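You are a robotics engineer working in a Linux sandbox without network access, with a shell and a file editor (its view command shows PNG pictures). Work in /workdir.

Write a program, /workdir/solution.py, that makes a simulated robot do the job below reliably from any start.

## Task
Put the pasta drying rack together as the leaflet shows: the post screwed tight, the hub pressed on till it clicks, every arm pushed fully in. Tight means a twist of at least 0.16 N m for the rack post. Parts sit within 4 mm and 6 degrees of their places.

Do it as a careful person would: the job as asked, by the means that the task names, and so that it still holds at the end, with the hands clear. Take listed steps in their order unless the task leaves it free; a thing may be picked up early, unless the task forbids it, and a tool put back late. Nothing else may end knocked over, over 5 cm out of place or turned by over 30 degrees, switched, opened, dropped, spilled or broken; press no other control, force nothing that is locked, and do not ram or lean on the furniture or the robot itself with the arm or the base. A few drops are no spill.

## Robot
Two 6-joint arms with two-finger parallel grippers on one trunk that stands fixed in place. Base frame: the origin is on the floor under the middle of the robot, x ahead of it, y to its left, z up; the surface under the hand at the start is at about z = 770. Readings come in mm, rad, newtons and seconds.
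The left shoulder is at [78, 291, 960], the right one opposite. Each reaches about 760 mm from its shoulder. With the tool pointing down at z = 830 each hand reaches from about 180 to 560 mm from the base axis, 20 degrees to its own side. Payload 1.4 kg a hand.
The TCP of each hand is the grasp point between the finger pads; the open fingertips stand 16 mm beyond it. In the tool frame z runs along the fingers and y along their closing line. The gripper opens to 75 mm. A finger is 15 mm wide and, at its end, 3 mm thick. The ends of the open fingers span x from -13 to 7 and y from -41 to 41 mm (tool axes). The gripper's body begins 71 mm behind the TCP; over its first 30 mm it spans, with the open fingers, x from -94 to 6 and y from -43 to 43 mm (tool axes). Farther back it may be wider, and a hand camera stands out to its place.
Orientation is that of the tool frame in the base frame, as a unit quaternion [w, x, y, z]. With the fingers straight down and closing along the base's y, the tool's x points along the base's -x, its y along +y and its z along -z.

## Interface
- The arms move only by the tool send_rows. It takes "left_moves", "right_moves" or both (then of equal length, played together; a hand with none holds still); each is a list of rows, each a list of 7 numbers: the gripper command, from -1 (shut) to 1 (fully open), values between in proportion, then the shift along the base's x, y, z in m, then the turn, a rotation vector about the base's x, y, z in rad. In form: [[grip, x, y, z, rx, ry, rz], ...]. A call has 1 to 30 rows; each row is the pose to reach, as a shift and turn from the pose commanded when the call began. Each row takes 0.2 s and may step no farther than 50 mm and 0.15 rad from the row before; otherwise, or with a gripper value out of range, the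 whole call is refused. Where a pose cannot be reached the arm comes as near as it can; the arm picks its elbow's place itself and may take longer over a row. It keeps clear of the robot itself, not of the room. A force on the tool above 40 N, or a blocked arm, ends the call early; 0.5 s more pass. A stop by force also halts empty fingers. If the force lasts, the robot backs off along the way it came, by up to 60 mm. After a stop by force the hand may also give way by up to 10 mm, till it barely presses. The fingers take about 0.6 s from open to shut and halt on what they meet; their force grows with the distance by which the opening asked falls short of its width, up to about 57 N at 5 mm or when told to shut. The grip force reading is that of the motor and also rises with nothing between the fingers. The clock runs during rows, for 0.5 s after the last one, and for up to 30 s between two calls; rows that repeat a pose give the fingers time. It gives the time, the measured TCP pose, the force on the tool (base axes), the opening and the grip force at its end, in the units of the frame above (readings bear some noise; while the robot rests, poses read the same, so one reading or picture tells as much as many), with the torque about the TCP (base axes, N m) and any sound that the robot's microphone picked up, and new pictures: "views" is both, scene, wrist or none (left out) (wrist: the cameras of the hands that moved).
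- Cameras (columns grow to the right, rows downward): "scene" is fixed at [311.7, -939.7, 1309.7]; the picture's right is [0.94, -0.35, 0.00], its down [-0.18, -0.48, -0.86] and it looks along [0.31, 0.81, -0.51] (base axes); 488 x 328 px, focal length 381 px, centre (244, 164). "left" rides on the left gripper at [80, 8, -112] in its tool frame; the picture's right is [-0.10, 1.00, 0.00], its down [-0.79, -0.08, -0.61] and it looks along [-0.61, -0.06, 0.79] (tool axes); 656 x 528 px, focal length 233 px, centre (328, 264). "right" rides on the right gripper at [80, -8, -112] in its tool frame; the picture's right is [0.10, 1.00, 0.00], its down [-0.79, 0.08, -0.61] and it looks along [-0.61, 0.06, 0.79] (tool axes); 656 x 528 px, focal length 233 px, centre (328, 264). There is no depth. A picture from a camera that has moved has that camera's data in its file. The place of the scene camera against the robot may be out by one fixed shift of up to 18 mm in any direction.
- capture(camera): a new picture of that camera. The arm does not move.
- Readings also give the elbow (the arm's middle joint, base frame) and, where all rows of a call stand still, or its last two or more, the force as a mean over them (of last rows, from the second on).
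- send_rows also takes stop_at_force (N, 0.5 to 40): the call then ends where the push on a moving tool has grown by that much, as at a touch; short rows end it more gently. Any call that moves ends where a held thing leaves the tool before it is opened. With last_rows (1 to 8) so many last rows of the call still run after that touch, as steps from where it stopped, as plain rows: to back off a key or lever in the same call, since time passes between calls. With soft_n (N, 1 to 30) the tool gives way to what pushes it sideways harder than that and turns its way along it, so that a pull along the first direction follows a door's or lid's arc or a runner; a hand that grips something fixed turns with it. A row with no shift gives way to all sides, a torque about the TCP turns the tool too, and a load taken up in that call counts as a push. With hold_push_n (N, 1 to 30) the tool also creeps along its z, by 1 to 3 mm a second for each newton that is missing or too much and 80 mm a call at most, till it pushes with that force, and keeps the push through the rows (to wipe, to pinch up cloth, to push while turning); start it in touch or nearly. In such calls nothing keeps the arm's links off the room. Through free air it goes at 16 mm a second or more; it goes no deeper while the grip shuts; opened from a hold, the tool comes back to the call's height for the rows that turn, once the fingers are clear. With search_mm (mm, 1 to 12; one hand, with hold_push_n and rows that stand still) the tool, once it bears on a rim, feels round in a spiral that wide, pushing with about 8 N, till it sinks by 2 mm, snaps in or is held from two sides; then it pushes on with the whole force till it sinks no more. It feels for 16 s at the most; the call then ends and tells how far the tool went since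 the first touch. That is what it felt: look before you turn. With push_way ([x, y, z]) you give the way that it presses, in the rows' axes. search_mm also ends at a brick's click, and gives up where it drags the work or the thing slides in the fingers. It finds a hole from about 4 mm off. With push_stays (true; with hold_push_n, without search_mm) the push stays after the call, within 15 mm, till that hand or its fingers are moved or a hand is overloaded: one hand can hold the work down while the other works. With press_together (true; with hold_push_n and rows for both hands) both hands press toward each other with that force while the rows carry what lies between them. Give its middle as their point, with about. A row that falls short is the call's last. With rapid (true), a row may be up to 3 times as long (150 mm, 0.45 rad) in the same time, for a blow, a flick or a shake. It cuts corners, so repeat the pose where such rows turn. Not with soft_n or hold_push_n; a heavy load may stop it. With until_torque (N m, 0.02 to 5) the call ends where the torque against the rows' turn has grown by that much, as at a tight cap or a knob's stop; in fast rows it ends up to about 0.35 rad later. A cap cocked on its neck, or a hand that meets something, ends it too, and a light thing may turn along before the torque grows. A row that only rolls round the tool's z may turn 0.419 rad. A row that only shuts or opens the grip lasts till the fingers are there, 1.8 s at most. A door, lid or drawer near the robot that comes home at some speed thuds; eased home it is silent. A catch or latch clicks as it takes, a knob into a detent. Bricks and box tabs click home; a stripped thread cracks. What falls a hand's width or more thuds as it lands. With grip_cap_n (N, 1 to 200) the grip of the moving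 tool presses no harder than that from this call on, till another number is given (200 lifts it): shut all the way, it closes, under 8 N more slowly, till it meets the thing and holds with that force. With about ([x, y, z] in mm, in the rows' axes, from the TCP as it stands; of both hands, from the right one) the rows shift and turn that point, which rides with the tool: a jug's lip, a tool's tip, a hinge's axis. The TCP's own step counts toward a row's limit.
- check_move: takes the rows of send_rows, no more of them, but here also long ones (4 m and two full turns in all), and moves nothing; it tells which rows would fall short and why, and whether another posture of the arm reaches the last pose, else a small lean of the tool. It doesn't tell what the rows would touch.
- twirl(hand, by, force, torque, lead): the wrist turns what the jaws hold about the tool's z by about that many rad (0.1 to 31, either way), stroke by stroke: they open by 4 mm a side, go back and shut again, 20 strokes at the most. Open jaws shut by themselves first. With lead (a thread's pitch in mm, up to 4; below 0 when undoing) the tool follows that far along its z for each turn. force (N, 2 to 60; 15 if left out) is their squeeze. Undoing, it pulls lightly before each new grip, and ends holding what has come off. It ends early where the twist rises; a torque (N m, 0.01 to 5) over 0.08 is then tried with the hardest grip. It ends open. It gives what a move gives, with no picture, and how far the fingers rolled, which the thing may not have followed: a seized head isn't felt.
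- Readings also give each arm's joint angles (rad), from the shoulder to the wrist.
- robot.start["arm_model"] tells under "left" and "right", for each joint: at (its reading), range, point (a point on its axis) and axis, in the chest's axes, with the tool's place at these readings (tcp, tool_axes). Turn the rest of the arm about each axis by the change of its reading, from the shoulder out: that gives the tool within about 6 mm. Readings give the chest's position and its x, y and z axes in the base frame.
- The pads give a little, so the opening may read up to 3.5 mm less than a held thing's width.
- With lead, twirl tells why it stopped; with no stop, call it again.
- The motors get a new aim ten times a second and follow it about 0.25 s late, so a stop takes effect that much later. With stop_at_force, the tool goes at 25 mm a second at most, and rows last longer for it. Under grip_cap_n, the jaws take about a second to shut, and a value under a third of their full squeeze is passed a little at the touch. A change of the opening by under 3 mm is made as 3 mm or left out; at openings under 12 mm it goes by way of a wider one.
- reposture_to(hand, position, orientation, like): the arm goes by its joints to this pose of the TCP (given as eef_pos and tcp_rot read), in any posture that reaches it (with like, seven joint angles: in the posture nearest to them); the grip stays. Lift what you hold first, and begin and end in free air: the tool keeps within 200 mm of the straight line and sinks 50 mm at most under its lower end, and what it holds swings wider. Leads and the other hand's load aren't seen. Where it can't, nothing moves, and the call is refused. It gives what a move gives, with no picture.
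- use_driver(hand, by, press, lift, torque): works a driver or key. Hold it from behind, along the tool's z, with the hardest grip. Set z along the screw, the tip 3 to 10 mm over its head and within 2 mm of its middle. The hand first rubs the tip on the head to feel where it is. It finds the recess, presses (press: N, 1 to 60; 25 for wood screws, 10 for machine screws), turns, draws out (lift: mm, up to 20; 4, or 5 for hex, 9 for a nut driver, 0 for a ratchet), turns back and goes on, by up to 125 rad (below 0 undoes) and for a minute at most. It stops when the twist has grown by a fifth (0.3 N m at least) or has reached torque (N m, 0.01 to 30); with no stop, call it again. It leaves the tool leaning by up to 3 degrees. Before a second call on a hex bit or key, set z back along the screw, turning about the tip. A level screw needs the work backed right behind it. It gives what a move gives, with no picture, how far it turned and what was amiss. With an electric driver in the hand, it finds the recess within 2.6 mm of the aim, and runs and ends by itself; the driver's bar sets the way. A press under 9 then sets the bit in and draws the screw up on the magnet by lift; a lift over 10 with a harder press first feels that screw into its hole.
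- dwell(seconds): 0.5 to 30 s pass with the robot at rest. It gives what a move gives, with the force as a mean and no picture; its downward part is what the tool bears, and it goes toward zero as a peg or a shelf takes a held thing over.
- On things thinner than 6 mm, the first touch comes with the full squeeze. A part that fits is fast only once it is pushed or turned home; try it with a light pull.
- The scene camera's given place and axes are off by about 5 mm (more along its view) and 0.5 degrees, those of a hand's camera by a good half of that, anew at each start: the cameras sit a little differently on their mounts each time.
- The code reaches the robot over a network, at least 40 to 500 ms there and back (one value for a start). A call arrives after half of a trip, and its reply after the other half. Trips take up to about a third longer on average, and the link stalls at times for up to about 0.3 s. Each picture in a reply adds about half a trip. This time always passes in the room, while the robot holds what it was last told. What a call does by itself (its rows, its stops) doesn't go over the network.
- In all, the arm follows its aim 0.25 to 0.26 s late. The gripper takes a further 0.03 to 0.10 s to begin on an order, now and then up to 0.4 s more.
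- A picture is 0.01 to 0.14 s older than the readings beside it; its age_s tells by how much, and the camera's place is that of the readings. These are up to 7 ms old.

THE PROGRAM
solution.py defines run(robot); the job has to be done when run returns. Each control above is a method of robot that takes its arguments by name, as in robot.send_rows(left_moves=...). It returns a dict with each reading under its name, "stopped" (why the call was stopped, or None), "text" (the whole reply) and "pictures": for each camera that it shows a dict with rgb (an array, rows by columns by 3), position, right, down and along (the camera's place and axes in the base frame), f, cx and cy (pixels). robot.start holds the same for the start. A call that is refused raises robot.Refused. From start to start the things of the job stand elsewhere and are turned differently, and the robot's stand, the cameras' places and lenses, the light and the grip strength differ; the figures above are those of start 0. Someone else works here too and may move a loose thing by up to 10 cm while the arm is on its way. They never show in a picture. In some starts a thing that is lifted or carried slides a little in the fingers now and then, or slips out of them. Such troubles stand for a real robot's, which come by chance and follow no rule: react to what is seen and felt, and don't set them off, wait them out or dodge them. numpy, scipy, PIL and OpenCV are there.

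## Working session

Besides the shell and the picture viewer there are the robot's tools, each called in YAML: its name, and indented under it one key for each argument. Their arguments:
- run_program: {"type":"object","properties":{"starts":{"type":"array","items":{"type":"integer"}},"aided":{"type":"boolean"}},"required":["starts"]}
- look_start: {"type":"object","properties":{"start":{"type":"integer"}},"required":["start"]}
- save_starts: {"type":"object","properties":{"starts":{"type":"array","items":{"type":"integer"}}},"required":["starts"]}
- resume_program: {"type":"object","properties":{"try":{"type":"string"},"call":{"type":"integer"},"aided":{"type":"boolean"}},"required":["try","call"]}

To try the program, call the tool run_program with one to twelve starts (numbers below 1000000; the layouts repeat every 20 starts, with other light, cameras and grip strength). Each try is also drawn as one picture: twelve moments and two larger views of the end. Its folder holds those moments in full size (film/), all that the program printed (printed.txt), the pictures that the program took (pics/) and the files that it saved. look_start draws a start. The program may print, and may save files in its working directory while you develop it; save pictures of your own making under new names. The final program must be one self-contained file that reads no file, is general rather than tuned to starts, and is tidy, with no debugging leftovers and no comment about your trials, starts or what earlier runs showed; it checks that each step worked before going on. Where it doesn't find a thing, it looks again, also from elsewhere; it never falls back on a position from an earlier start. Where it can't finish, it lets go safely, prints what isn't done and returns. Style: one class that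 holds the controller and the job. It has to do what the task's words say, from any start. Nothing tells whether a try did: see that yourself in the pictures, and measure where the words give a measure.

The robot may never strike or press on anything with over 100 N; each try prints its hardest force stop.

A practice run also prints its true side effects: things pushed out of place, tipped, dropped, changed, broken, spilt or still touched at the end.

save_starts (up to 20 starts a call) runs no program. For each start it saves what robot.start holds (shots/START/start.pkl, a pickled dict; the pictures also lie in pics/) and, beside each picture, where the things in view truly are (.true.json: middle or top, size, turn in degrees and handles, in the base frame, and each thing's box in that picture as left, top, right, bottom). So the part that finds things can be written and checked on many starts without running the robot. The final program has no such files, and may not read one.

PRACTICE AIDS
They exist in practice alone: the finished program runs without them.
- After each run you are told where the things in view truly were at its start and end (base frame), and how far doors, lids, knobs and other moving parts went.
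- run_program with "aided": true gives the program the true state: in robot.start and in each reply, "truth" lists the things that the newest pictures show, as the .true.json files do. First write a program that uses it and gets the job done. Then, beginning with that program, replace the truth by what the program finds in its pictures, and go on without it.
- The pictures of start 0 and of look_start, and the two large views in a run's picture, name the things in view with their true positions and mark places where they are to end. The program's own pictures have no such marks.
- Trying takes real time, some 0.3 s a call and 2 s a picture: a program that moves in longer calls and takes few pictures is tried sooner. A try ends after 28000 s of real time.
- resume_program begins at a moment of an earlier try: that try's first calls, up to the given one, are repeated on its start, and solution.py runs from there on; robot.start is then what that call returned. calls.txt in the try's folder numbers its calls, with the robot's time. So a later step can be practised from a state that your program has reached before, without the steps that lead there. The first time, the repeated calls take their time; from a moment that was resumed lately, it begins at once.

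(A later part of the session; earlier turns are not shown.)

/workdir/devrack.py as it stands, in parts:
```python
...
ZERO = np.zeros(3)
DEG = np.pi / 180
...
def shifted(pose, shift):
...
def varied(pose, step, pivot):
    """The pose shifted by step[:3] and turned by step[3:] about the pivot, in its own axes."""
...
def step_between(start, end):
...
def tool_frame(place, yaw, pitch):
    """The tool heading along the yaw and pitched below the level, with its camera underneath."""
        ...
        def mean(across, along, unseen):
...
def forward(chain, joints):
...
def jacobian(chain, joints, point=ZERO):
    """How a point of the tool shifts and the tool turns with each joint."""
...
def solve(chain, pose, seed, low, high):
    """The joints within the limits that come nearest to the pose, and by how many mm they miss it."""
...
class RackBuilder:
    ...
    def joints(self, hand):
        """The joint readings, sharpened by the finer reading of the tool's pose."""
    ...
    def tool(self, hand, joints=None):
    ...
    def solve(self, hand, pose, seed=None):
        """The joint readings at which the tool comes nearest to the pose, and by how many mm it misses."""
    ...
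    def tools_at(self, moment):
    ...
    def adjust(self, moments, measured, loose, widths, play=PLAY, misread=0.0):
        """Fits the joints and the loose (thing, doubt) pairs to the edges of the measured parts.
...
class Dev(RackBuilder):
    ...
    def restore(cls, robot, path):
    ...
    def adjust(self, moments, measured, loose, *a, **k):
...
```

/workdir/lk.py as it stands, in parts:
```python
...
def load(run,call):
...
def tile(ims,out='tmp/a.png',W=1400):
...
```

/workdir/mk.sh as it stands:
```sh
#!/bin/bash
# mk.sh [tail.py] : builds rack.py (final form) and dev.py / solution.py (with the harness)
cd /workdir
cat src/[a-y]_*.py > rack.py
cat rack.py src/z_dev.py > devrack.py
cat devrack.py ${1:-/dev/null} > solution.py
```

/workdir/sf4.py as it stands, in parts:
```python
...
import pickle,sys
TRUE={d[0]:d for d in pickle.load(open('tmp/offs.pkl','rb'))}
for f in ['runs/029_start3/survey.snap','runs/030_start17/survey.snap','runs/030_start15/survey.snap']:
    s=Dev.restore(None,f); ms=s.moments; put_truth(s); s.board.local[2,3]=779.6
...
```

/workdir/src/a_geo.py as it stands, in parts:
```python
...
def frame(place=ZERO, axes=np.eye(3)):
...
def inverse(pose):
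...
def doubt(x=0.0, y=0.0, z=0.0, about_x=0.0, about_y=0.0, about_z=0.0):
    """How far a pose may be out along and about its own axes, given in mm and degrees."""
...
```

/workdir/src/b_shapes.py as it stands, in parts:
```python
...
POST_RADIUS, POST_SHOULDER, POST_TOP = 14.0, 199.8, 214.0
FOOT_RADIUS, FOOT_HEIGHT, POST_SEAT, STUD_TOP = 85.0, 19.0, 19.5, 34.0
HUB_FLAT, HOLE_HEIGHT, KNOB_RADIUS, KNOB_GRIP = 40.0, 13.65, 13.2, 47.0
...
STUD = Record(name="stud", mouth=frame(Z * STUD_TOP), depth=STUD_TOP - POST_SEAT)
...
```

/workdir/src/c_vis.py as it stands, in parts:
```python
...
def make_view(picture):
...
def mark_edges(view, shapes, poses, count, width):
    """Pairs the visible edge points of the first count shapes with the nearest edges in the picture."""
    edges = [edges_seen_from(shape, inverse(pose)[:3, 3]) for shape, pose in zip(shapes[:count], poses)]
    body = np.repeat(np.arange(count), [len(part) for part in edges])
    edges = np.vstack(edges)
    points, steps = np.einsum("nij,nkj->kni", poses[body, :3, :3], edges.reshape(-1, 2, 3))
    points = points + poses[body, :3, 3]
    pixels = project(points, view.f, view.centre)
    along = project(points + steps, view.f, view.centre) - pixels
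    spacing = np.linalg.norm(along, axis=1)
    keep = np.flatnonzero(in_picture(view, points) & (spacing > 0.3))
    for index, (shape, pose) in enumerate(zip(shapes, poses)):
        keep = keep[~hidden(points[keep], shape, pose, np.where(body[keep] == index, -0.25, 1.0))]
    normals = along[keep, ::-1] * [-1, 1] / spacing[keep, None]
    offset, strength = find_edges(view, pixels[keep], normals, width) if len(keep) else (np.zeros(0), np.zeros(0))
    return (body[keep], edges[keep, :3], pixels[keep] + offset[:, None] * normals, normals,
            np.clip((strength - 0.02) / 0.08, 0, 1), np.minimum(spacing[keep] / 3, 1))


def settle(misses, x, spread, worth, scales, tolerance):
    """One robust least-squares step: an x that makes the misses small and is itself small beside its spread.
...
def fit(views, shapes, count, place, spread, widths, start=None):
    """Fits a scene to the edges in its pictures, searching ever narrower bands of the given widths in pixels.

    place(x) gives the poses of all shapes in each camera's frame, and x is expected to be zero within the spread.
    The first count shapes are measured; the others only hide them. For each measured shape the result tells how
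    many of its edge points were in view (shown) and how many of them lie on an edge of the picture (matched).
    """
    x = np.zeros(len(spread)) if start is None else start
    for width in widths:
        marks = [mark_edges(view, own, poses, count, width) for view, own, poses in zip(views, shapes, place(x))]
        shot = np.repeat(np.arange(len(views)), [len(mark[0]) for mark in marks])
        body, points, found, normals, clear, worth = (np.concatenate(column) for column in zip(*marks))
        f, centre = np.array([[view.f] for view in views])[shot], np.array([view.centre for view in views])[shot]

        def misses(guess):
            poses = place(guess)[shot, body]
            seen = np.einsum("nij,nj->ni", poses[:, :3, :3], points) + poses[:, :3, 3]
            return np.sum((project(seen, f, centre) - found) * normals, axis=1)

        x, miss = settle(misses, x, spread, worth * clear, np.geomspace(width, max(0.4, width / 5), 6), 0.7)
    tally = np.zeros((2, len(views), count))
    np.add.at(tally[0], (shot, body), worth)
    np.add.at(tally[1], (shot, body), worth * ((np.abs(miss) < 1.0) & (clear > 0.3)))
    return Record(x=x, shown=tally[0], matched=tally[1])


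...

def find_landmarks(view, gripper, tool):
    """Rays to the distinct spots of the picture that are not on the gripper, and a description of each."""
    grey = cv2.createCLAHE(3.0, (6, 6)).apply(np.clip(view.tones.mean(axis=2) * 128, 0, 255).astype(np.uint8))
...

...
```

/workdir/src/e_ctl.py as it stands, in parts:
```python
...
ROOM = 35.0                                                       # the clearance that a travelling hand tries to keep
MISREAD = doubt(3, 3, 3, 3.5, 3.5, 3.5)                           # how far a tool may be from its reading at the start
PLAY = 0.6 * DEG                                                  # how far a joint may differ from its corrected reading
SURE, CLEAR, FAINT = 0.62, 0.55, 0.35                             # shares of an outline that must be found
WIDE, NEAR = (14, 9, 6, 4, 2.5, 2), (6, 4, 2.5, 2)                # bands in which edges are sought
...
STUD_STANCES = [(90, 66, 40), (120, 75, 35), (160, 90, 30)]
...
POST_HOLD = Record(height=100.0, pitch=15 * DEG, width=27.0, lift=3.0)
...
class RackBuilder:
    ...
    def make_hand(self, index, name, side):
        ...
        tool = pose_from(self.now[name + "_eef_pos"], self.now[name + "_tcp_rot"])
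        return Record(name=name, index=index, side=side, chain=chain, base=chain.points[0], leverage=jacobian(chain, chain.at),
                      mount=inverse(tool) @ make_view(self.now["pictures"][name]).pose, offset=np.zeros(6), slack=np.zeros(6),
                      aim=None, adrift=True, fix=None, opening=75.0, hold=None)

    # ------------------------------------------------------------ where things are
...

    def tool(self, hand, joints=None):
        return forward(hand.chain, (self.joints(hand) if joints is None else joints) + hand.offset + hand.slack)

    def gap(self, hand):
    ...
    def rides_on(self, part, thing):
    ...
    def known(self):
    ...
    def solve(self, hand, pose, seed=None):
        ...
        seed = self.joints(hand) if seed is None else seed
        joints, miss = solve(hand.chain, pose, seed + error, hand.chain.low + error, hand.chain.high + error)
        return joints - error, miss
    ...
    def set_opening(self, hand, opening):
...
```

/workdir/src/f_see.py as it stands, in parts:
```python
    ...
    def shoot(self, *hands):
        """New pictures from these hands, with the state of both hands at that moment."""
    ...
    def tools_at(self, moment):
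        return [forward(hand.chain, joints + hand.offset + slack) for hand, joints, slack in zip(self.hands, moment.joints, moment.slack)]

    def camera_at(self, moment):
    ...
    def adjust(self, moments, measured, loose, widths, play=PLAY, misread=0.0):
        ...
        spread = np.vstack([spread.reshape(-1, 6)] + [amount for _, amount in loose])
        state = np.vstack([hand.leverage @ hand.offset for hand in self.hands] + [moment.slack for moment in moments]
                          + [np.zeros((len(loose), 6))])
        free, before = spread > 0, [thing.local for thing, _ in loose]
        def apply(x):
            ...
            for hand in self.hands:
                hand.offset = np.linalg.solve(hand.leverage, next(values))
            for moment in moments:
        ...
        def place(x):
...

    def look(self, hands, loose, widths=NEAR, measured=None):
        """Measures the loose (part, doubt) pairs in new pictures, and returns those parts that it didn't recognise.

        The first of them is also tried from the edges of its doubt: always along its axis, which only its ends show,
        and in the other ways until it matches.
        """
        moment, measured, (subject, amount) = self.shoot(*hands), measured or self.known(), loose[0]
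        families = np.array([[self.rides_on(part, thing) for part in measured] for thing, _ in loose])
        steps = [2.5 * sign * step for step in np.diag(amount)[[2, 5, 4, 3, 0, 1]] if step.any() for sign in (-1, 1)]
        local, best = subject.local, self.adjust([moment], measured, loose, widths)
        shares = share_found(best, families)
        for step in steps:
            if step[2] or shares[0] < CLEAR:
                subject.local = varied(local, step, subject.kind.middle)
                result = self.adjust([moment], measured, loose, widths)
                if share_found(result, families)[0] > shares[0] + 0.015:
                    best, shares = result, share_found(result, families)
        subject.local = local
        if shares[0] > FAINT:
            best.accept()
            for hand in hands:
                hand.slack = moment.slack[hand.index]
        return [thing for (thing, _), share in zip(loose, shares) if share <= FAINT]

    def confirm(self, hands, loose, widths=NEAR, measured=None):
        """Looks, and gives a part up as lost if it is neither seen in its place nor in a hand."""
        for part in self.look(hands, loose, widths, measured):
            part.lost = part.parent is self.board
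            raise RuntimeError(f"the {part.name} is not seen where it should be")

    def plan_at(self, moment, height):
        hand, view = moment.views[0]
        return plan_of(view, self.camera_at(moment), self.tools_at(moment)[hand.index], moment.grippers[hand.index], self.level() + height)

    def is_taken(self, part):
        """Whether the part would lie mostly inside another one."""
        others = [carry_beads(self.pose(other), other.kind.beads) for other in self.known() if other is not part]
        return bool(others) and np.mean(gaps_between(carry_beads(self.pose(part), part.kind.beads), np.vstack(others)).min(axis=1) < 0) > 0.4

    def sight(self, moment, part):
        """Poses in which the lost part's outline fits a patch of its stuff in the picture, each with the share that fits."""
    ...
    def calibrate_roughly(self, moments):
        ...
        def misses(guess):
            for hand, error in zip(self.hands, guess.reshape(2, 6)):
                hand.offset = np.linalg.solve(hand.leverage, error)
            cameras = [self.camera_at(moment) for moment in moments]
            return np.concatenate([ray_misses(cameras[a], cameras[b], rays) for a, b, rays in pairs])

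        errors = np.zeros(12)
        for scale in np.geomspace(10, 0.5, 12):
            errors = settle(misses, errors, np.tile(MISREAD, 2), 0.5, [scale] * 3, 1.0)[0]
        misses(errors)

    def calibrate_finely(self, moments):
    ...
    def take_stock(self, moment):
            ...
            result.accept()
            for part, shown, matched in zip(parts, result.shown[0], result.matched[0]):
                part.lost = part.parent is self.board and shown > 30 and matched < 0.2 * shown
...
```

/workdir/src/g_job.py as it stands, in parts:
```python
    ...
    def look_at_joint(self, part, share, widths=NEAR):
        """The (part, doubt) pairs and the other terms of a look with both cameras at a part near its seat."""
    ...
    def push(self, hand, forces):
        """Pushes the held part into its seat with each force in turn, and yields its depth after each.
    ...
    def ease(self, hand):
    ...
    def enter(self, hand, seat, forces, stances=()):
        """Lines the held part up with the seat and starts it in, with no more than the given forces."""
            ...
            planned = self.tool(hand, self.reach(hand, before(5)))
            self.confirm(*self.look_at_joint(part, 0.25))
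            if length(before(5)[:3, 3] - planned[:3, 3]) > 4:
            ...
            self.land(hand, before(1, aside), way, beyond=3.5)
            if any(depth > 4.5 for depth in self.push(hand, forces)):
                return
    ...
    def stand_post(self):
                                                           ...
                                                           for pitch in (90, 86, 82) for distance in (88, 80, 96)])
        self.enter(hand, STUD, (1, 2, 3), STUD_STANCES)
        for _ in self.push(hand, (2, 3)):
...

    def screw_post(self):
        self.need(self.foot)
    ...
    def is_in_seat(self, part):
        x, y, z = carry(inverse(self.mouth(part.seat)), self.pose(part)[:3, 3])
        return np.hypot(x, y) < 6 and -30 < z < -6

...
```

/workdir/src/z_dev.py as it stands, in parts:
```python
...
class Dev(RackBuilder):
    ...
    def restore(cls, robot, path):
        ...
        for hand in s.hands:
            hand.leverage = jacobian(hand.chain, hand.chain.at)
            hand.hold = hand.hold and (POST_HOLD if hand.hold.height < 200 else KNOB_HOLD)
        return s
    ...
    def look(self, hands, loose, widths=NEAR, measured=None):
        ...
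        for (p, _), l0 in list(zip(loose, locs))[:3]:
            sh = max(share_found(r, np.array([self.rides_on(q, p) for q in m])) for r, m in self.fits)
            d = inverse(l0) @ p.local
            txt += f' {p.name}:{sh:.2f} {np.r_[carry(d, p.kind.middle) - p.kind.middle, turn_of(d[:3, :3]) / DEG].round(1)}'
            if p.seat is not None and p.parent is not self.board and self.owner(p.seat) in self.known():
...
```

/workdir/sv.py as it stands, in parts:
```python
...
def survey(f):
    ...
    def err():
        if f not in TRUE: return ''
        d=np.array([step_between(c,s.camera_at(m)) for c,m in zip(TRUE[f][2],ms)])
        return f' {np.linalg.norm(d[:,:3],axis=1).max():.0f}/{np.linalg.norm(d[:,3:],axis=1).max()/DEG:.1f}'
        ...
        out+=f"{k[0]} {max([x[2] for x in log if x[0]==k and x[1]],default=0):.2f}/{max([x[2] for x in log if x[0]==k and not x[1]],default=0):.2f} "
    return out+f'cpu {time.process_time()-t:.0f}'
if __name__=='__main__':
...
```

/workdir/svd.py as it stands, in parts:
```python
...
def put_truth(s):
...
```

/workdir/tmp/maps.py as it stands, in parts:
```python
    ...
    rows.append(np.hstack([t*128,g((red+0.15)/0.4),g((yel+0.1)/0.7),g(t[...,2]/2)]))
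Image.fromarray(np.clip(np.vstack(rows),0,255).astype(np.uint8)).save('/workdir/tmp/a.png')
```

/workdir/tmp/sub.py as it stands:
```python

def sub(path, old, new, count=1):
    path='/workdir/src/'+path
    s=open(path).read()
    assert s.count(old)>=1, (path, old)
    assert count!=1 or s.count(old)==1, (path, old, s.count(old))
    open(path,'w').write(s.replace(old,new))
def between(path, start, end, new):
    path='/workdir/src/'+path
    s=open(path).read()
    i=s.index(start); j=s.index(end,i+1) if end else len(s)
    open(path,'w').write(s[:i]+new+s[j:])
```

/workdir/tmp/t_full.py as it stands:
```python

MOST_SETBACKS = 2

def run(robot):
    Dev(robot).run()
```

```bash
cd /workdir && cat > sf5.py <<'EOF'
from devrack import *
from svd import overlay, put_truth
import pickle,sys
TRUE={d[0]:d for d in pickle.load(open('tmp/offs.pkl','rb'))}
out=[]
for f in TRUE:
    s=Dev.restore(None,f); ms=s.moments; put_truth(s); s.board.local[2,3]=779.6
    for h,d in zip(s.hands,TRUE[f][1]): h.offset=d[1]
    show=any(k in f for k in ('start3/','start17/','start15/','start19/'))
    if show: print(f)
    for m in ms:
        h=m.views[0][0]
        for _ in range(3):
            r=s.adjust([m],s.parts,[],(20,14,9,6,4,2.5,2),3*DEG); r.accept()
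        read=forward(h.chain,m.joints[h.index]); true=s.tools_at(m)[h.index]
        d=step_between(read,true); sh=round(float(r.matched.sum()/r.shown.sum()),2)
        out.append((f,h.index,m.joints[h.index],read,true,sh,h.offset+m.slack[h.index]))
        if show: print(h.name[0],'dp',d[:3].round(1),'base',(d[3:]/DEG).round(1),'tool',(read[:3,:3].T@d[3:]/DEG).round(1),sh)
pickle.dump(out,open('tmp/perview.pkl','wb'))
EOF
python3 sf5.py
```

```text
runs/029_start3/survey.snap
l dp [0.8 1.8 7.6] base [-1.8 -8.3  3.4] tool [ 1.1 -8.2 -3.8] 0.88
l dp [ -9.  -16.9   9.6] base [-6.2 -5.6  3.5] tool [ 0.5 -8.2 -3.9] 0.82
l dp [-10.6  -9.5  23.8] base [-5.7 -6.9  2. ] tool [ 0.6 -8.5 -3.4] 0.8
r dp [-0.9 -0.1 -0.4] base [ 0.5 -0.1  0.7] tool [-0.7 -0.1 -0.6] 0.91
r dp [-0.7  0.3  0.1] base [0.  0.3 0.9] tool [-0.5  0.3 -0.8] 0.92
r dp [-1.9 -0.6  0.5] base [-0.1  0.   0.8] tool [-0.4  0.1 -0.6] 0.85
runs/030_start15/survey.snap
l dp [-1.6 -2.8 -3.9] base [0.  2.9 2.7] tool [-0.9  2.9 -2.6] 0.94
l dp [-0.9  5.9 -5.5] base [2.  2.3 2.8] tool [-1.3  3.  -2.6] 0.91
l dp [ 0.4  1.6 -9.5] base [-0.1  3.4  2.2] tool [-0.6  3.2 -2.5] 0.92
r dp [ -3.3   3.  -10.4] base [-1.2  4.3  3. ] tool [ 0.5  4.2 -3.2] 0.7
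r dp [  3.6 -12.1  -8. ] base [-4.   3.5  2.9] tool [ 0.3  5.1 -3.1] 0.92
r dp [  2.4  -8.9 -14.5] base [-3.9  3.7  2.4] tool [-0.1  4.8 -3.3] 0.88
runs/030_start17/survey.snap
l dp [-0.6 -1.4  5. ] base [-1.1 -4.9  7.1] tool [-0.7 -4.9 -7.1] 0.93
l dp [ -5.7 -12.2   4. ] base [-3.6 -3.1  7.2] tool [-1.4 -4.6 -7.2] 0.89
l dp [-6.2 -6.1 13.6] base [-5.7 -2.9  5.6] tool [-0.9 -4.8 -7. ] 0.92
r dp [-0.6 -2.1  3.7] base [ 0.2 -3.1 -0.2] tool [-0.3 -3.1  0.3] 0.9
r dp [-2.3  6.7  4.2] base [ 1.7 -2.5 -0.3] tool [ 0.1 -3.   0.2] 0.92
r dp [-4.9  3.1 10.7] base [ 1.2 -2.9 -0. ] tool [-0.  -3.1  0.1] 0.8
runs/030_start19/survey.snap
l dp [-1.2  0.2  0.6] base [-3.9 -0.3  2.7] tool [ 3.  -0.2 -3.7] 0.91
l dp [-3.1  2.9  0.6] base [-3.1  3.   2.5] tool [ 3.2  0.6 -3.8] 0.83
l dp [-2.6  0.3 -0.4] base [-2.9  1.2  0.6] tool [ 1.9  0.1 -2.6] 0.83
r dp [-0.2 -0.9  4.1] base [-1.2 -4.   0.7] tool [ 0.8 -4.  -1. ] 0.9
r dp [-2.7 11.6  4.1] base [ 1.  -4.2  0.6] tool [ 1.3 -4.  -1.1] 0.92
r dp [-5.   5.2 13.3] base [ 0.1 -4.3  0. ] tool [ 1.  -4.1 -1. ] 0.81
```

```bash
cd /workdir && cat > sf6.py <<'EOF'
from devrack import *
from scipy.optimize import least_squares
import pickle
D=pickle.load(open('tmp/offs.pkl','rb')); CH={d[0]:[h[0] for h in d[1]] for d in D}
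V=pickle.load(open('tmp/perview.pkl','rb'))
W=np.array([1,1,1,250,250,250.])
res={1:[],2:[],3:[],4:[]}; B=[]
for f in CH:
  for i in (0,1):
    vs=[v for v in V if v[0]==f and v[1]==i]; ch=CH[f][i]
    models={1:(6,lambda x,q:forward(ch,q+x*DEG)),2:(9,lambda x,q:shifted(forward(ch,q+x[:6]*DEG),x[6:])),
      3:(9,lambda x,q:shifted(varied(forward(ch,q),x[:6]*[1,1,1,DEG,DEG,DEG],ZERO),x[6:])),
      4:(6,lambda x,q:shifted(forward(ch,q+x*DEG),ch.tool[:3,3]-forward(ch,ch.at+x*DEG)[:3,3]))}
    txt=f[9:16]+' lr'[i+1]
    for k,(n,M) in models.items():
        fn=lambda x:np.concatenate([step_between(M(x,v[2]),v[4])*W for v in vs]+[x*.02])
        r=least_squares(fn,np.zeros(n)); rms=np.sqrt((r.fun[:18]**2).mean()); res[k].append(rms); txt+=f' {rms:.1f}'
        if k==2: x2=r.x; e0=step_between(ch.tool,M(r.x,ch.at))[:3]
        if k==4: B.append(r.x)
    print(txt,x2[:6].round(1),'t',x2[6:].round(),'e0',e0.round(1),'M4',B[-1].round(1))
for k in res: print(k,np.mean(res[k]))
print(np.sqrt((np.array(B)**2).mean(0)))
EOF
python3 sf6.py
```

```text
start1/l 1.3 0.8 0.8 1.1 [-0.3 -0.   0.5  1.7 -1.  -0.9] t [ 8.  0. -1.] e0 [ 1.2 -6.1 -1.9] M4 [-0.4  1.4 -0.9  1.7 -1.  -1. ]
start1/r 1.0 0.5 0.6 1.1 [ 0.2  0.4 -0.3 -1.   1.   2.7] t [-7. -1.  1.] e0 [-2.7 -3.6  0.5] M4 [ 0.6 -0.7  0.7 -0.9  1.2  3.1]
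start3/l 4.5 0.8 0.8 4.2 [-0.1 -0.3  0.2 -8.2 -0.6  3.6] t [-34.   4.   1.] e0 [-5.9 20.3 -2.6] M4 [ 0.3 -4.1  3.7 -7.2 -0.5  4. ]
start3/r 0.5 0.3 0.4 0.4 [-0.2  0.2  0.3 -0.4 -0.6 -0.9] t [-2.  0.  2.] e0 [-0.9 -0.1  0.1] M4 [-0.1  0.1  0.4 -0.4 -0.6 -0.7]
start10l 1.5 1.1 1.2 1.6 [-0.7 -1.1  0.9  1.5 -1.2  1.8] t [ 8. -1. -3.] e0 [ 0.2 -9.2 -1.4] M4 [-0.5  0.7 -0.9  1.4 -1.   2. ]
start10r 1.1 0.8 0.9 0.9 [-0.6  0.7 -0.   1.4 -1.7 -1.7] t [ 4. -1.  2.] e0 [ 0.2  2.8 -0.1] M4 [-0.6  1.3 -0.6  1.3 -1.7 -1.7]
start11l 0.7 0.4 0.5 0.6 [-0.3  0.2 -0.1  1.3 -0.7 -1.5] t [ 4. -1. -1.] e0 [ 0.2 -3.5 -0.8] M4 [-0.3  1.  -0.8  1.3 -0.6 -1.5]
start11r 2.0 0.5 0.6 1.6 [-0.   0.5  0.   3.7  0.1  1.2] t [14. -0. -1.] e0 [0.7 7.7 0.8] M4 [ 0.   1.9 -1.3  3.3  0.2  1.3]
start14l 0.9 0.5 0.5 0.7 [-0.   0.1 -0.1  1.8  0.6 -0.9] t [ 5. -2. -2.] e0 [-1.5 -3.7 -0.7] M4 [ 0.3  0.7 -0.7  1.8  0.7 -0.6]
start14r 1.2 0.8 0.9 0.9 [-0.3  0.4  0.2  1.4 -0.6 -2.7] t [5. 1. 1.] e0 [ 0.   2.2 -0.2] M4 [-0.3  0.8 -0.2  1.3 -0.6 -2.7]
start15l 1.5 0.5 0.6 1.4 [ 0.6  0.2 -0.3  3.2  1.1  3.1] t [11.  1. -3.] e0 [ 1.1 -7.8  0.2] M4 [ 0.6  1.6 -1.6  2.8  1.1  3. ]
start15r 2.9 1.5 1.5 2.1 [ 0.1 -0.4  0.8  4.3  0.4 -3.1] t [19.  3. -5.] e0 [ 0.3 10.3 -2.5] M4 [ 0.2  2.  -1.5  4.2  0.5 -3. ]
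start16l 0.9 0.6 0.5 1.0 [ 0.6 -0.7  0.6 -0.4  2.8 -0.2] t [-0. -5. -1.] e0 [-4.2 -1.   0.8] M4 [ 1.3 -1.1  0.9 -0.4  3.1  0.5]
start16r 0.9 0.7 0.7 1.1 [ 0.2  0.5 -0.1 -0.5  1.3  3.1] t [-5. -1.  2.] e0 [-3.4 -2.2  0.9] M4 [ 0.8 -0.4  0.8 -0.4  1.5  3.6]
start17l 2.8 0.8 0.8 2.5 [ 0.  -0.2  0.3 -4.7  1.3  7.1] t [-20.   0.   1.] e0 [-6.8  8.9 -1.1] M4 [ 0.9 -2.3  2.2 -4.1  1.6  7.8]
start17r 2.0 0.4 0.4 1.7 [-0.3  0.3  0.3 -3.6 -0.2 -0. ] t [-15.   0.   5.] e0 [-3.4 -7.7  0.5] M4 [ 0.2 -1.6  2.1 -3.4 -0.1  0.4]
start18l 1.3 0.6 0.6 1.3 [ 0.3  0.1  0.1 -2.1  0.9 -1.6] t [-9. -2.  2.] e0 [-3.   5.7  0.2] M4 [ 0.6 -1.2  1.3 -1.9  1.  -1.3]
start18r 0.7 0.4 0.4 0.7 [-0.1  0.3  0.3 -1.   0.2  3.8] t [-4. -3.  3.] e0 [-1.6 -1.9 -0.2] M4 [ 0.2 -0.2  0.8 -0.9  0.3  4. ]
start19l 1.1 1.1 1.5 1.6 [-1.5 -0.4  0.2  0.3 -3.4  2.1] t [-0.  1. -1.] e0 [-2.6 -2.4  1.1] M4 [-0.7 -0.3  0.3  0.  -3.   2.8]
start19r 2.7 0.5 0.5 2.2 [ 0.2  0.7 -0.  -4.6  1.1 -0.9] t [-20.   2.   5.] e0 [ -4.2 -10.5   0.6] M4 [ 0.7 -1.9  2.5 -4.3  1.2 -0.4]
start2/l 0.9 0.7 0.8 0.8 [ 0.1 -0.8  0.3  0.4  0.2  2.1] t [ 2.  1. -3.] e0 [-0.5 -2.3 -0.6] M4 [ 0.3 -0.4 -0.1  0.4  0.2  2.2]
start2/r 0.9 0.6 0.6 0.7 [-0.4  0.5  0.2  0.9 -1.4  1.5] t [ 3. -3.  2.] e0 [ 0.5  2.7 -0.7] M4 [-0.4  1.1 -0.4  0.9 -1.4  1.4]
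start20l 1.3 0.8 0.8 1.0 [-0.5  0.5 -0.3 -1.4 -1.5  1.9] t [-8.  3.  2.] e0 [-0.6  3.6 -0.5] M4 [-0.5 -0.1  0.3 -1.2 -1.6  1.9]
start20r 1.4 0.9 0.9 1.2 [-0.3  0.8 -0.5 -1.1 -1.2  0.2] t [-8. -2.  2.] e0 [-1.  -3.3 -0.8] M4 [-0.2  0.2  0.1 -0.8 -1.2  0.3]
start21l 1.1 0.8 0.8 1.2 [-0.3  0.4  0.1  1.7 -1.1 -0.9] t [ 6.  1. -0.] e0 [-1.   3.3 -0.5] M4 [-1.   0.9 -0.1  1.4 -1.4 -1.4]
start21r 1.3 0.5 0.6 1.2 [ 0.2  0.9 -0.7 -1.2  0.9  2.5] t [-9. -2.  3.] e0 [-2.2 -5.1  1.3] M4 [ 0.5 -0.5  0.7 -1.1  1.   2.8]
start8/l 0.9 0.7 0.7 0.8 [-0.1  0.6 -0.9  2.   0.1 -2.9] t [ 3. -3. -2.] e0 [-1.3 -2.6  0.2] M4 [ 0.2  0.8 -1.2  1.9  0.2 -2.7]
start8/r 1.4 0.9 1.0 1.2 [-0.7  0.6  0.1  1.8 -2.2  3.9] t [ 6. -6.  2.] e0 [ 1.2  4.  -0.6] M4 [-0.9  1.6 -0.9  1.8 -2.3  3.8]
1 1.4552537223476816
2 0.6999603897727785
3 0.7467429655410643
4 1.3201098143386838
[0.57 1.39 1.3  2.45 1.33 2.71]
```

```bash
cd /workdir && cat > sf7.py <<'EOF'
from devrack import *
from scipy.optimize import least_squares
import pickle
D=pickle.load(open('tmp/offs.pkl','rb')); CH={d[0]:[h[0] for h in d[1]] for d in D}
V=pickle.load(open('tmp/perview.pkl','rb'))
W=np.array([1,1,1,250,250,250.])
B=[];R=[];E=[]
for f in CH:
  for i in (0,1):
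    vs=[v for v in V if v[0]==f and v[1]==i]; ch=CH[f][i]
    M=lambda x,q:shifted(forward(ch,q+x[:6]*DEG),x[6:])
    fn=lambda x:np.concatenate([step_between(M(x,v[2]),v[4])*W for v in vs]+[x[:3]*5,x[3:]*.02])
    r=least_squares(fn,np.zeros(9)); R.append(np.sqrt((r.fun[:18]**2).mean())); B.append(r.x)
    q=solve(ch,tool_frame(ch.points[0]*[1,1,0]+[300,0,900],0,90*DEG),ch.at,ch.low,ch.high)[0]
    E.append(step_between(forward(ch,q),M(r.x,q))[:3])
B=np.array(B);E=np.array(E); print(np.mean(R)); print(B.round(1)[::3])
A=np.column_stack([B[:,3:6],np.ones(len(B))]); c=np.linalg.lstsq(A,B[:,6:],rcond=None)[0]; print(c.T); print('res',(B[:,6:]-A@c).std(0))
print('nominal', -(jacobian(ch,q)[:3,3:]*DEG)); print('E',E.mean(0),E.std(0), 'by hand',E[::2].mean(0),E[1::2].mean(0))
EOF
python3 sf7.py
```

```text
0.7810870119721635
[[ -0.1   0.1   0.1   2.1  -0.9  -0.7   7.9   1.5  -2.2]
 [ -0.1   0.1   0.1  -0.1  -0.5  -0.7  -1.1  -0.7   1. ]
 [ -0.1   0.    0.    1.3  -0.6  -1.3   5.   -0.2  -1.4]
 [ -0.1   0.1   0.1   1.7  -0.5  -2.5   6.6  -0.3  -0.6]
 [  0.2  -0.1   0.   -0.4   2.6  -0.5  -3.5  -6.6  -0.2]
 [ -0.1   0.1   0.1  -3.3  -0.1   0.1 -14.4  -0.9   3.2]
 [ -0.5  -0.1  -0.    0.3  -2.9   2.9   0.7   7.2  -0.7]
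 [ -0.1   0.2   0.1   1.3  -1.3   1.7   4.9  -4.2  -0.5]
 [ -0.1   0.1   0.1   1.9  -1.   -0.7   7.3   2.2  -2. ]
 [ -0.2   0.2   0.1   2.2  -2.    4.3   8.4  -8.   -0.9]]
[[ 4.05 -0.38 -0.01 -1.09]
 [-0.39 -0.81 -0.05 -0.28]
 [-0.57 -0.05 -0.   -0.38]]
res [0.39 3.01 1.12]
nominal [[ 4.19  0.   -0.  ]
 [-0.    2.9  -0.77]
 [-0.77  0.    0.  ]]
E [-1.2  -0.21 -0.45] [0.71 0.64 0.7 ] by hand [-0.86 -0.21 -0.55] [-1.54 -0.2  -0.36]
```

```bash
cd /workdir && python3 - <<'EOF'
import sys; sys.path.insert(0,'/workdir/tmp')
from sub import *
sub('e_ctl.py','MISREAD = doubt(3, 3, 3, 3.5, 3.5, 3.5)                           # how far a tool may be from its reading at the start',
 'MISREAD = np.repeat([0.3, 3.5], 3) * DEG                          # how far a joint may be from its reading')
sub('e_ctl.py','''base=chain.points[0], leverage=jacobian(chain, chain.at),
                      mount=inverse(tool) @ make_view(self.now["pictures"][name]).pose, offset=np.zeros(6), slack=np.zeros(6),
                      aim=None, adrift=True, fix=None, opening=75.0, hold=None)
''','''base=chain.points[0], plumb=plumb,
                      mount=inverse(tool) @ make_view(self.now["pictures"][name]).pose, offset=np.zeros(6), shift=ZERO,
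                      slack=np.zeros(6), aim=None, adrift=True, fix=None, opening=75.0, hold=None)

    def set_offset(self, hand, offset):
        """The wrist's offsets turn the tool, but the readings are gauged to be right at the TCP when it hangs plumb."""
        hand.offset = offset
        hand.shift = (forward(hand.chain, hand.plumb) - forward(hand.chain, hand.plumb + offset * np.repeat([0, 1], 3)))[:3, 3]
''')
sub('e_ctl.py','''        return Record(name=name, index=index''','''        plumb = solve(chain, tool_frame(chain.points[0] + [300, 0, 100], 0.0, np.pi / 2), chain.at, chain.low, chain.high)[0]
        return Record(name=name, index=index''')
sub('e_ctl.py','''    def tool(self, hand, joints=None):
        return forward(hand.chain, (self.joints(hand) if joints is None else joints) + hand.offset + hand.slack)
''','''    def tool(self, hand, joints=None, slack=None):
        joints, slack = self.joints(hand) if joints is None else joints, hand.slack if slack is None else slack
        return shifted(forward(hand.chain, joints + hand.offset + slack), hand.shift)
''')
sub('e_ctl.py','solve(hand.chain, pose, seed + error,','solve(hand.chain, shifted(pose, -hand.shift), seed + error,')
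sub('f_see.py','[forward(hand.chain, joints + hand.offset + slack) for hand, joints, slack in zip(self.hands, moment.joints, moment.slack)]',
  '[self.tool(*state) for state in zip(self.hands, moment.joints, moment.slack)]')
sub('f_see.py','state = np.vstack([hand.leverage @ hand.offset for hand in self.hands] + [moment.slack for moment in moments]\n                          + [np.zeros((len(loose), 6))])',
'state = np.vstack([hand.offset for hand in self.hands] + [moment.slack for moment in moments] + [np.zeros((len(loose), 6))])')
sub('f_see.py','hand.offset = np.linalg.solve(hand.leverage, next(values))','self.set_offset(hand, next(values))')
sub('f_see.py','''            for hand, error in zip(self.hands, guess.reshape(2, 6)):
                hand.offset = np.linalg.solve(hand.leverage, error)
''','''            for hand, offset in zip(self.hands, guess.reshape(2, 6)):
                self.set_offset(hand, offset)
''')
sub('f_see.py','''        errors = np.zeros(12)
        for scale in np.geomspace(10, 0.5, 12):
            errors = settle(misses, errors, np.tile(MISREAD, 2), 0.5, [scale] * 3, 1.0)[0]
        misses(errors)
''','''        offsets = np.zeros(12)
        for scale in np.geomspace(10, 0.5, 12):
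            offsets = settle(misses, offsets, np.tile(MISREAD, 2), 0.5, [scale] * 3, 1.0)[0]
        misses(offsets)
''')
sub('z_dev.py','''            hand.leverage = jacobian(hand.chain, hand.chain.at)
''','''            if not hasattr(hand, 'plumb'):
                hand.shift, c = ZERO, hand.chain
                hand.plumb = solve(c, tool_frame(c.points[0] + [300, 0, 100], 0.0, np.pi / 2), c.at, c.low, c.high)[0]
''')
EOF
grep -n "hand.offset" src/*.py | grep -v z_dev; ./mk.sh; python3 - <<'EOF'
import re
s=open('/workdir/sv.py').read()
s=s.replace("TRUE={d[0]:d for d in pickle.load(open('tmp/offs.pkl','rb'))}","TRUE={}\nfor v in pickle.load(open('tmp/perview.pkl','rb')): TRUE.setdefault(v[0],[]).append(v[4])")
s=s.replace("step_between(c,s.camera_at(m)) for c,m in zip(TRUE[f][2],ms)","step_between(c,s.tools_at(m)[m.views[0][0].index]) for c,m in zip(TRUE[f],ms)")
s=s.replace("return out+","return out+f'sl {max(np.abs(m.slack).max() for m in ms)/DEG:.1f} '+")
open('/workdir/sv.py','w').write(s)
EOF
OMP_NUM_THREADS=1 python3 sv.py 029 030
```

```text
src/e_ctl.py:57:        hand.offset = offset
src/e_ctl.py:77:        return shifted(forward(hand.chain, joints + hand.offset + slack), hand.shift)
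src/e_ctl.py:120:        error = hand.offset + hand.slack
src/e_ctl.py:206:        return jacobian(hand.chain, joints + hand.offset, point).T @ np.r_[force / 1000, torque] / STIFFNESS
src/e_ctl.py:212:        slopes = jacobian(hand.chain, joints + hand.offset).T * likely / (STIFFNESS * DEAD_BAND)[:, None]
src/f_see.py:29:        state = np.vstack([hand.offset for hand in self.hands] + [moment.slack for moment in moments] + [np.zeros((len(loose), 6))])
029_start1/ 4/1.1 2/0.3 n=10 3/0.2 n=11 lvl 779.9 err 2 1 2 2 2 2 2 2 2 10 5 | f 0.70/0.76 p 0.91/0.66 h 0.86/0.39 a 0.92/0.60 sl 0.3 cpu 11
029_start3/ 3/1.2 2/0.5 n=11 3/0.5 n=11 lvl 782.1 err 3 1 3 3 4 3 4 4 4 5 4 | f 0.79/0.00 p 0.90/0.61 h 0.83/0.30 a 0.91/0.57 sl 0.2 cpu 10
030_start10 4/0.9 3/0.5 n=11 2/0.7 n=11 lvl 780.5 err 2 2 2 2 2 2 2 4 5 7 3 | f 0.75/0.11 p 0.88/0.62 h 0.79/0.27 a 0.92/0.60 sl 0.3 cpu 10
030_start11 2/0.7 2/0.2 n=11 2/0.3 n=11 lvl 780.1 err 2 1 2 1 1 2 1 2 1 5 3 | f 0.76/0.69 p 0.91/0.65 h 0.85/0.35 a 0.92/0.60 sl 0.2 cpu 10
030_start14 3/1.0 3/0.3 n=11 3/0.4 n=11 lvl 780.7 err 2 1 3 3 3 1 3 3 3 4 6 | f 0.77/0.78 p 0.88/0.69 h 0.82/0.36 a 0.90/0.59 sl 0.3 cpu 10
030_start15 6/1.5 7/1.1 n=11 7/1.1 n=11 lvl 779.6 err 2 1 2 2 2 2 2 2 2 11 10 | f 0.78/0.81 p 0.89/0.71 h 0.86/0.34 a 0.91/0.60 sl 0.3 cpu 10
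030_start16 4/0.7 3/0.2 n=11 3/0.3 n=11 lvl 780.3 err 3 2 3 2 3 3 3 2 2 8 5 | f 0.79/0.77 p 0.87/0.51 h 0.85/0.36 a 0.92/0.72 sl 0.4 cpu 10
030_start17 4/1.2 2/0.2 n=11 2/0.3 n=11 lvl 780.7 err 2 2 2 2 2 3 2 2 3 3 3 | f 0.73/0.21 p 0.90/0.69 h 0.83/0.29 a 0.92/0.58 sl 0.4 cpu 11
030_start18 3/0.7 2/0.3 n=11 2/0.3 n=11 lvl 781.0 err 2 1 2 2 2 2 2 2 2 4 7 | f 0.80/0.26 p 0.87/0.47 h 0.84/0.30 a 0.91/0.62 sl 0.3 cpu 10
030_start19 3/1.5 3/0.7 n=11 3/0.8 n=11 lvl 780.0 err 1 4 2 2 2 2 2 3 3 5 3 | f 0.90/0.33 p 0.91/0.61 h 0.80/0.31 a 0.92/0.63 sl 0.4 cpu 11
030_start2/ 4/0.5 2/0.3 n=11 2/0.4 n=11 lvl 780.7 err 2 0 2 2 2 2 2 5 7 4 6 | f 0.77/0.19 p 0.92/0.62 h 0.85/0.39 a 0.92/0.57 sl 0.3 cpu 10
030_start20 5/1.0 3/0.6 n=11 4/0.5 n=11 lvl 780.3 err 1 3 1 1 2 2 2 2 2 2 3 | f 0.89/0.20 p 0.92/0.62 h 0.85/0.34 a 0.92/0.56 sl 0.4 cpu 11
030_start21 3/0.9 3/0.5 n=11 3/0.3 n=11 lvl 780.1 err 2 1 2 2 2 1 2 2 1 5 3 | f 0.76/0.77 p 0.91/0.64 h 0.85/0.35 a 0.92/0.60 sl 0.3 cpu 11
030_start8/ 3/0.9 2/0.4 n=11 2/0.4 n=11 lvl 779.5 err 1 0 1 1 1 1 2 1 2 10 9 | f 0.86/0.69 p 0.91/0.59 h 0.88/0.38 a 0.91/0.52 sl 0.3 cpu 10
```

```bash
cd /workdir && python3 - <<'EOF'
import sys; sys.path.insert(0,'/workdir/tmp')
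from sub import *
sub('c_vis.py','return (body[keep], edges[keep, :3], pixels','return (body[keep], edges[keep], pixels')
sub('c_vis.py','body, points, found, normals, clear, worth = (','body, edges, found, normals, clear, worth = (')
sub('c_vis.py','poses[:, :3, :3], points) + poses[:, :3, 3]\n            return','poses[:, :3, :3], edges[:, :3]) + poses[:, :3, 3]\n            return')
between('c_vis.py','    tally = np.zeros((2, len(views), count))','def find_landmarks','''    agree, across = (np.abs(miss) < 1.0) & (clear > 0.3), np.abs(edges[:, 5]) < 0.5 * np.linalg.norm(edges[:, 3:], axis=1)
    shown, matched, ends_shown, ends_matched = (np.bincount(body, worth * among, count) for among in (1, agree, across, across & agree))
    return Record(x=x, shown=shown, matched=matched, ends_shown=ends_shown, ends_matched=ends_matched)


def share_found(result, members):
    """How much of the outline of each group of shapes a fit has found; a short outline counts for less."""
    return members @ result.matched / (members @ result.shown + 8)


''')
sub('c_vis.py','''many of its edge points were in view (shown) and how many of them lie on an edge of the picture (matched).''',
'''many of its edge points were in view (shown) and how many of them lie on an edge of the picture (matched), and
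    the same for its ends: the edges that run across its axis.''')
sub('f_see.py','zip(parts, result.shown[0], result.matched[0])','zip(parts, result.shown, result.matched)')
between('f_see.py','    def look(','    def confirm','''    def look(self, hands, loose, widths=NEAR, measured=None):
        """Measures the loose (part, doubt) pairs in new pictures, and returns those parts that it didn't recognise.

        Until the first of them matches, it is also tried from the edges of its doubt. A part's sides match wherever
        it has slid along its axis, so one whose ends are not found is sought along it.
        """
        moment, measured, (subject, amount) = self.shoot(*hands), measured or self.known(), loose[0]
        families = np.array([[self.rides_on(part, thing) for part in measured] for thing, _ in loose])
        amount = subject.kind.slip if subject.parent in self.hands else amount
        steps = [far * step for far in (2.5, -2.5, 5, -5) for step in np.diag(amount)[[5, 4, 3, 0, 1]] if step.any()]
        local, best = subject.local, self.adjust([moment], measured, loose, widths)
        for step in steps:
            if share_found(best, families)[0] < CLEAR:
                subject.local = varied(local, step, subject.kind.middle)
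                result = self.adjust([moment], measured, loose, WIDE)
                if share_found(result, families)[0] > share_found(best, families)[0] + 0.03:
                    best = result
        subject.local = local
        if share_found(best, families)[0] > FAINT:
            best.accept()
            for part, amount in loose:
                index = measured.index(part)
                if amount[2] > 0.6 and best.ends_matched[index] < 0.6 * best.ends_shown[index] + 2 and self.slide_to_ends(moment, part):
                    best = self.adjust([moment], measured, loose, NEAR)
                    best.accept()
            for hand in hands:
                hand.slack = moment.slack[hand.index]
        return [thing for (thing, _), share in zip(loose, share_found(best, families)) if share <= FAINT]

    def slide_to_ends(self, moment, part):
        """Moves the part along its axis to where its outline fits best, and tells whether that is another place."""
        local, shifts, scores = part.local, np.arange(-44, 45, 2.0) if part.kind.lies else np.arange(-8, 9, 2.0), []
        for shift in shifts:
            part.local = local @ frame(Z * shift)
            result = self.adjust([moment], [part], [(part, doubt(z=1))], (4, 2), 0.0)
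            scores.append(result.ends_matched[0] - 0.4 * result.ends_shown[0] - 0.4 * (result.shown - result.matched)[0] - 2 * bool(shift))
        shift = shifts[np.argmax(scores)]
        part.local = local @ frame(Z * shift)
        return shift != 0

''')
sub('z_dev.py','''            sh = max(share_found(r, np.array([self.rides_on(q, p) for q in m])) for r, m in self.fits)
''','''            r, m = max(((r, m) for r, m in self.fits if len(m) > 1 or len(self.fits[0][1]) == 1), key=lambda f: share_found(f[0], np.array([self.rides_on(q, p) for q in f[1]])))
            sh = share_found(r, np.array([self.rides_on(q, p) for q in m]))
''')
sub('z_dev.py',"""f' {p.name}:{sh:.2f} {""","""f' {p.name}:{sh:.2f} e{r.ends_matched[m.index(p)]:.0f}/{r.ends_shown[m.index(p)]:.0f} {""")
EOF
./mk.sh; time python3 lk.py 029_start1 80 19 21 25 28 31 39 47 55 62 67 70 78
```

```text
  [19] look r x1  post:0.93 e12/12 [ 1.3 -1.  -0.2 -0.1 -0.3  0. ] slack [0.8] Traceback (most recent call last):
  File "/workdir/lk.py", line 40, in <module>
    ims+=draw(s,hands,measured or s.known(),focus if rad else None,rad,max(1,round(230/rad)) if rad else 1)
         ~~~~^^^^^^^^^^^^^^^^^^^^^^^^^^^^^^^^^^^^^^^^^^^^^^^^^^^^^^^^^^^^^^^^^^^^^^^^^^^^^^^^^^^^^^^^^^^^^^
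  File "/workdir/lk.py", line 15, in draw
    uv=project(np.einsum('nij,nj->ni',poses[body,:3,:3],pts)+poses[body,:3,3],v.f,v.centre)
               ~~~~~~~~~^^^^^^^^^^^^^^^^^^^^^^^^^^^^^^^^^^^^
    return c_einsum(*operands, **kwargs)
ValueError: operands could not be broadcast together with remapped shapes [original->remapped]: (704,3,3)->(704,3,3) (704,6)->(704,newaxis,6) 

real	0m0.453s
user	0m0.609s
sys	0m0.036s
```

```bash
cd /workdir && sed -i 's/poses\[body,:3,:3\],pts)/poses[body,:3,:3],pts[:,:3])/' lk.py svd.py && time python3 lk.py 029_start1 80 19 21 25 28 31 39 47 55 62 67 70 78
```

```text
  [19] look r x1  post:0.93 e12/12 [ 1.3 -1.  -0.2 -0.1 -0.3  0. ] slack [0.8] 
  [21] look r x1  post:0.93 e12/12 [ 0.3 -0.9 -2.6  0.4 -0.   0. ] slack [0.8] 
  [25] look r x1  post:0.89 e13/13 [ 0.3 -0.  -0.3 -0.1  0.  -0. ] slack [0.7] 
  [28] look lr x1  post:0.89 e22/22 [ 2.2  0.4  0.1  0.  -0.1 -0. ] AT [ 3.3  3.8 28.2] tilt [ 0.2 -0.5] foot:0.90 e132/132 [-2.5 -0.7  0.   0.   0.   0. ] slack [0.9, 0.3] 
  [31] look lr x1  post:0.55 e16/22 [-0.1 -0.  -0.   0.  -0.2 -0. ] AT [-4.3  3.6  7.1] tilt [-0.3  0.1] foot:0.85 e187/208 [ 0.7 -1.7  0.   0.   0.   0. ] slack [0.9, 0.4] 
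  [39] look lr x4  post:0.75 e22/22 [4.7 0.2 0.1 0.3 0.3 0. ] AT [0.6 0.1 3.7] tilt [-0.  -0.3] foot:0.84 e188/211 [ 0.2 -1.4  0.   0.   0.   0. ] slack [0.9, 0.4] 
  [47] look lr x4  post:0.71 e19/20 [ 4.7  0.2 -3.2  0.4  0.4  0. ] AT [-0.1  0.2  2.6] tilt [-0.1 -0.5] foot:0.85 e186/205 [ 0.2 -1.4  0.   0.   0.   0. ] slack [0.9, 0.4] 
  [55] look lr x46  post:0.60 e14/21 [-0.1 -0.  -1.3 -0.1  0.3  0. ] AT [-2.3  4.   2.2] tilt [-0.1 -0.1] foot:0.85 e185/205 [ 0.3 -1.5  0.   0.   0.   0. ] slack [0.9, 0.3] 
  [62] look lr x46  post:0.59 e13/21 [-0.  -0.   0.   0.  -0.2 -0. ] AT [-2.8  2.5 -4.8] tilt [ 0.1 -0. ] foot:0.81 e184/215 [ 0.1 -1.3  0.   0.   0.   0. ] slack [0.8, 0.3] 
  [67] look lr x47  post:0.82 e10/11 [  1.1   0.  -45.4  -0.3   0.8  -0. ] AT [ -1.4  -1.7 -10.3] tilt [0.5 0.4] foot:0.94 e112/112 [-2.7 -2.3  0.   0.   0.   0. ] slack [0.8, 0.4] 
  [70] look lr x47  post:0.89 e11/12 [ -0.4   0.2 -30.   -0.    2.    0. ] AT [ -1.2  -1.8 -10.3] tilt [0.2 0.4] foot:0.94 e113/114 [-1.  -1.7  0.   0.   0.   0. ] slack [0.7, 0.7] 
  [78] look lr x47  post:0.89 e11/12 [ -0.1   0.1 -26.   -0.1   1.3   0. ] AT [ -0.8  -1.3 -10.2] tilt [0.1 0.4] foot:0.94 e113/113 [-0.8 -1.9  0.   0.   0.   0. ] slack [0.7, 0.6] 
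real	0m6.933s
user	0m7.018s
sys	0m0.176s
```

```bash
cd /workdir && python3 - <<'EOF'
import sys; sys.path.insert(0,'/workdir/tmp')
from sub import *
sub('f_see.py','''        amount = subject.kind.slip if subject.parent in self.hands else amount
        steps = [far * step for far in (2.5, -2.5, 5, -5) for step in np.diag(amount)[[5, 4, 3, 0, 1]] if step.any()]
''','''        steps = [np.zeros(6)] + [far * step for far in (3, -3, 7, -7) for step in np.diag(amount)[[5, 4, 3, 0, 1]] if step.any()]
''')
sub('f_see.py','result = self.adjust([moment], measured, loose, WIDE)','result = self.adjust([moment], measured, [(thing, 2 * spread) for thing, spread in loose], WIDE)')
sub('e_ctl.py','SURE, CLEAR, FAINT = 0.62, 0.55, 0.35 ','CLEAR, SURE, FAINT = 0.7, 0.62, 0.35  ')
sub('g_job.py','self.look_at_joint(part, 0.25)','self.look_at_joint(part, 0.4)')
sub('g_job.py','if any(depth > 4.5 for depth in self.push(hand, forces)):','if any(depth > 3.2 for depth in self.push(hand, forces)):')
between('g_job.py','        self.enter(hand, STUD','    def screw_post','''        self.enter(hand, STUD, (1, 2, 3, 4), STUD_STANCES)
        for depth in self.push(hand, (3, 5, 7, 9)):
            if depth > 8:
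                break
        self.ease(hand)
        self.confirm(*self.look_at_joint(self.post, 0.4))
        if not self.is_in_seat(self.post):
            raise RuntimeError("the post has not gone onto the stud")
        self.post.parent, self.post.local = self.foot, STUD.mouth @ frame(-Z * THREAD_START)
        self.set_opening(hand, 34.0)
        hand.hold = POST_HOLD

''')
sub('g_job.py','-30 < z < -6','-30 < z < -3.5')
sub('b_shapes.py','FOOT_RADIUS, FOOT_HEIGHT, POST_SEAT, STUD_TOP = 85.0, 19.0, 19.5, 34.0','FOOT_RADIUS, FOOT_HEIGHT, POST_SEAT, STUD_TOP, THREAD_START = 85.0, 19.0, 19.5, 34.0, 10.0')
EOF
./mk.sh tmp/t_full.py; timeout 900 python3 mock.py | grep -v "^  \[" | tail -5
```

```text
== fit_arm call 400 t 829.6 rack [489. -52. 779.]
== fit_arm call 440 t 904.6 rack [489. -52. 779.]
== inspect call 480 t 979.6 rack [489. -52. 779.]
The rack is put together.
sim 996.8000000000018 pics 136 calls 488 cpu 11.968272924423218
```

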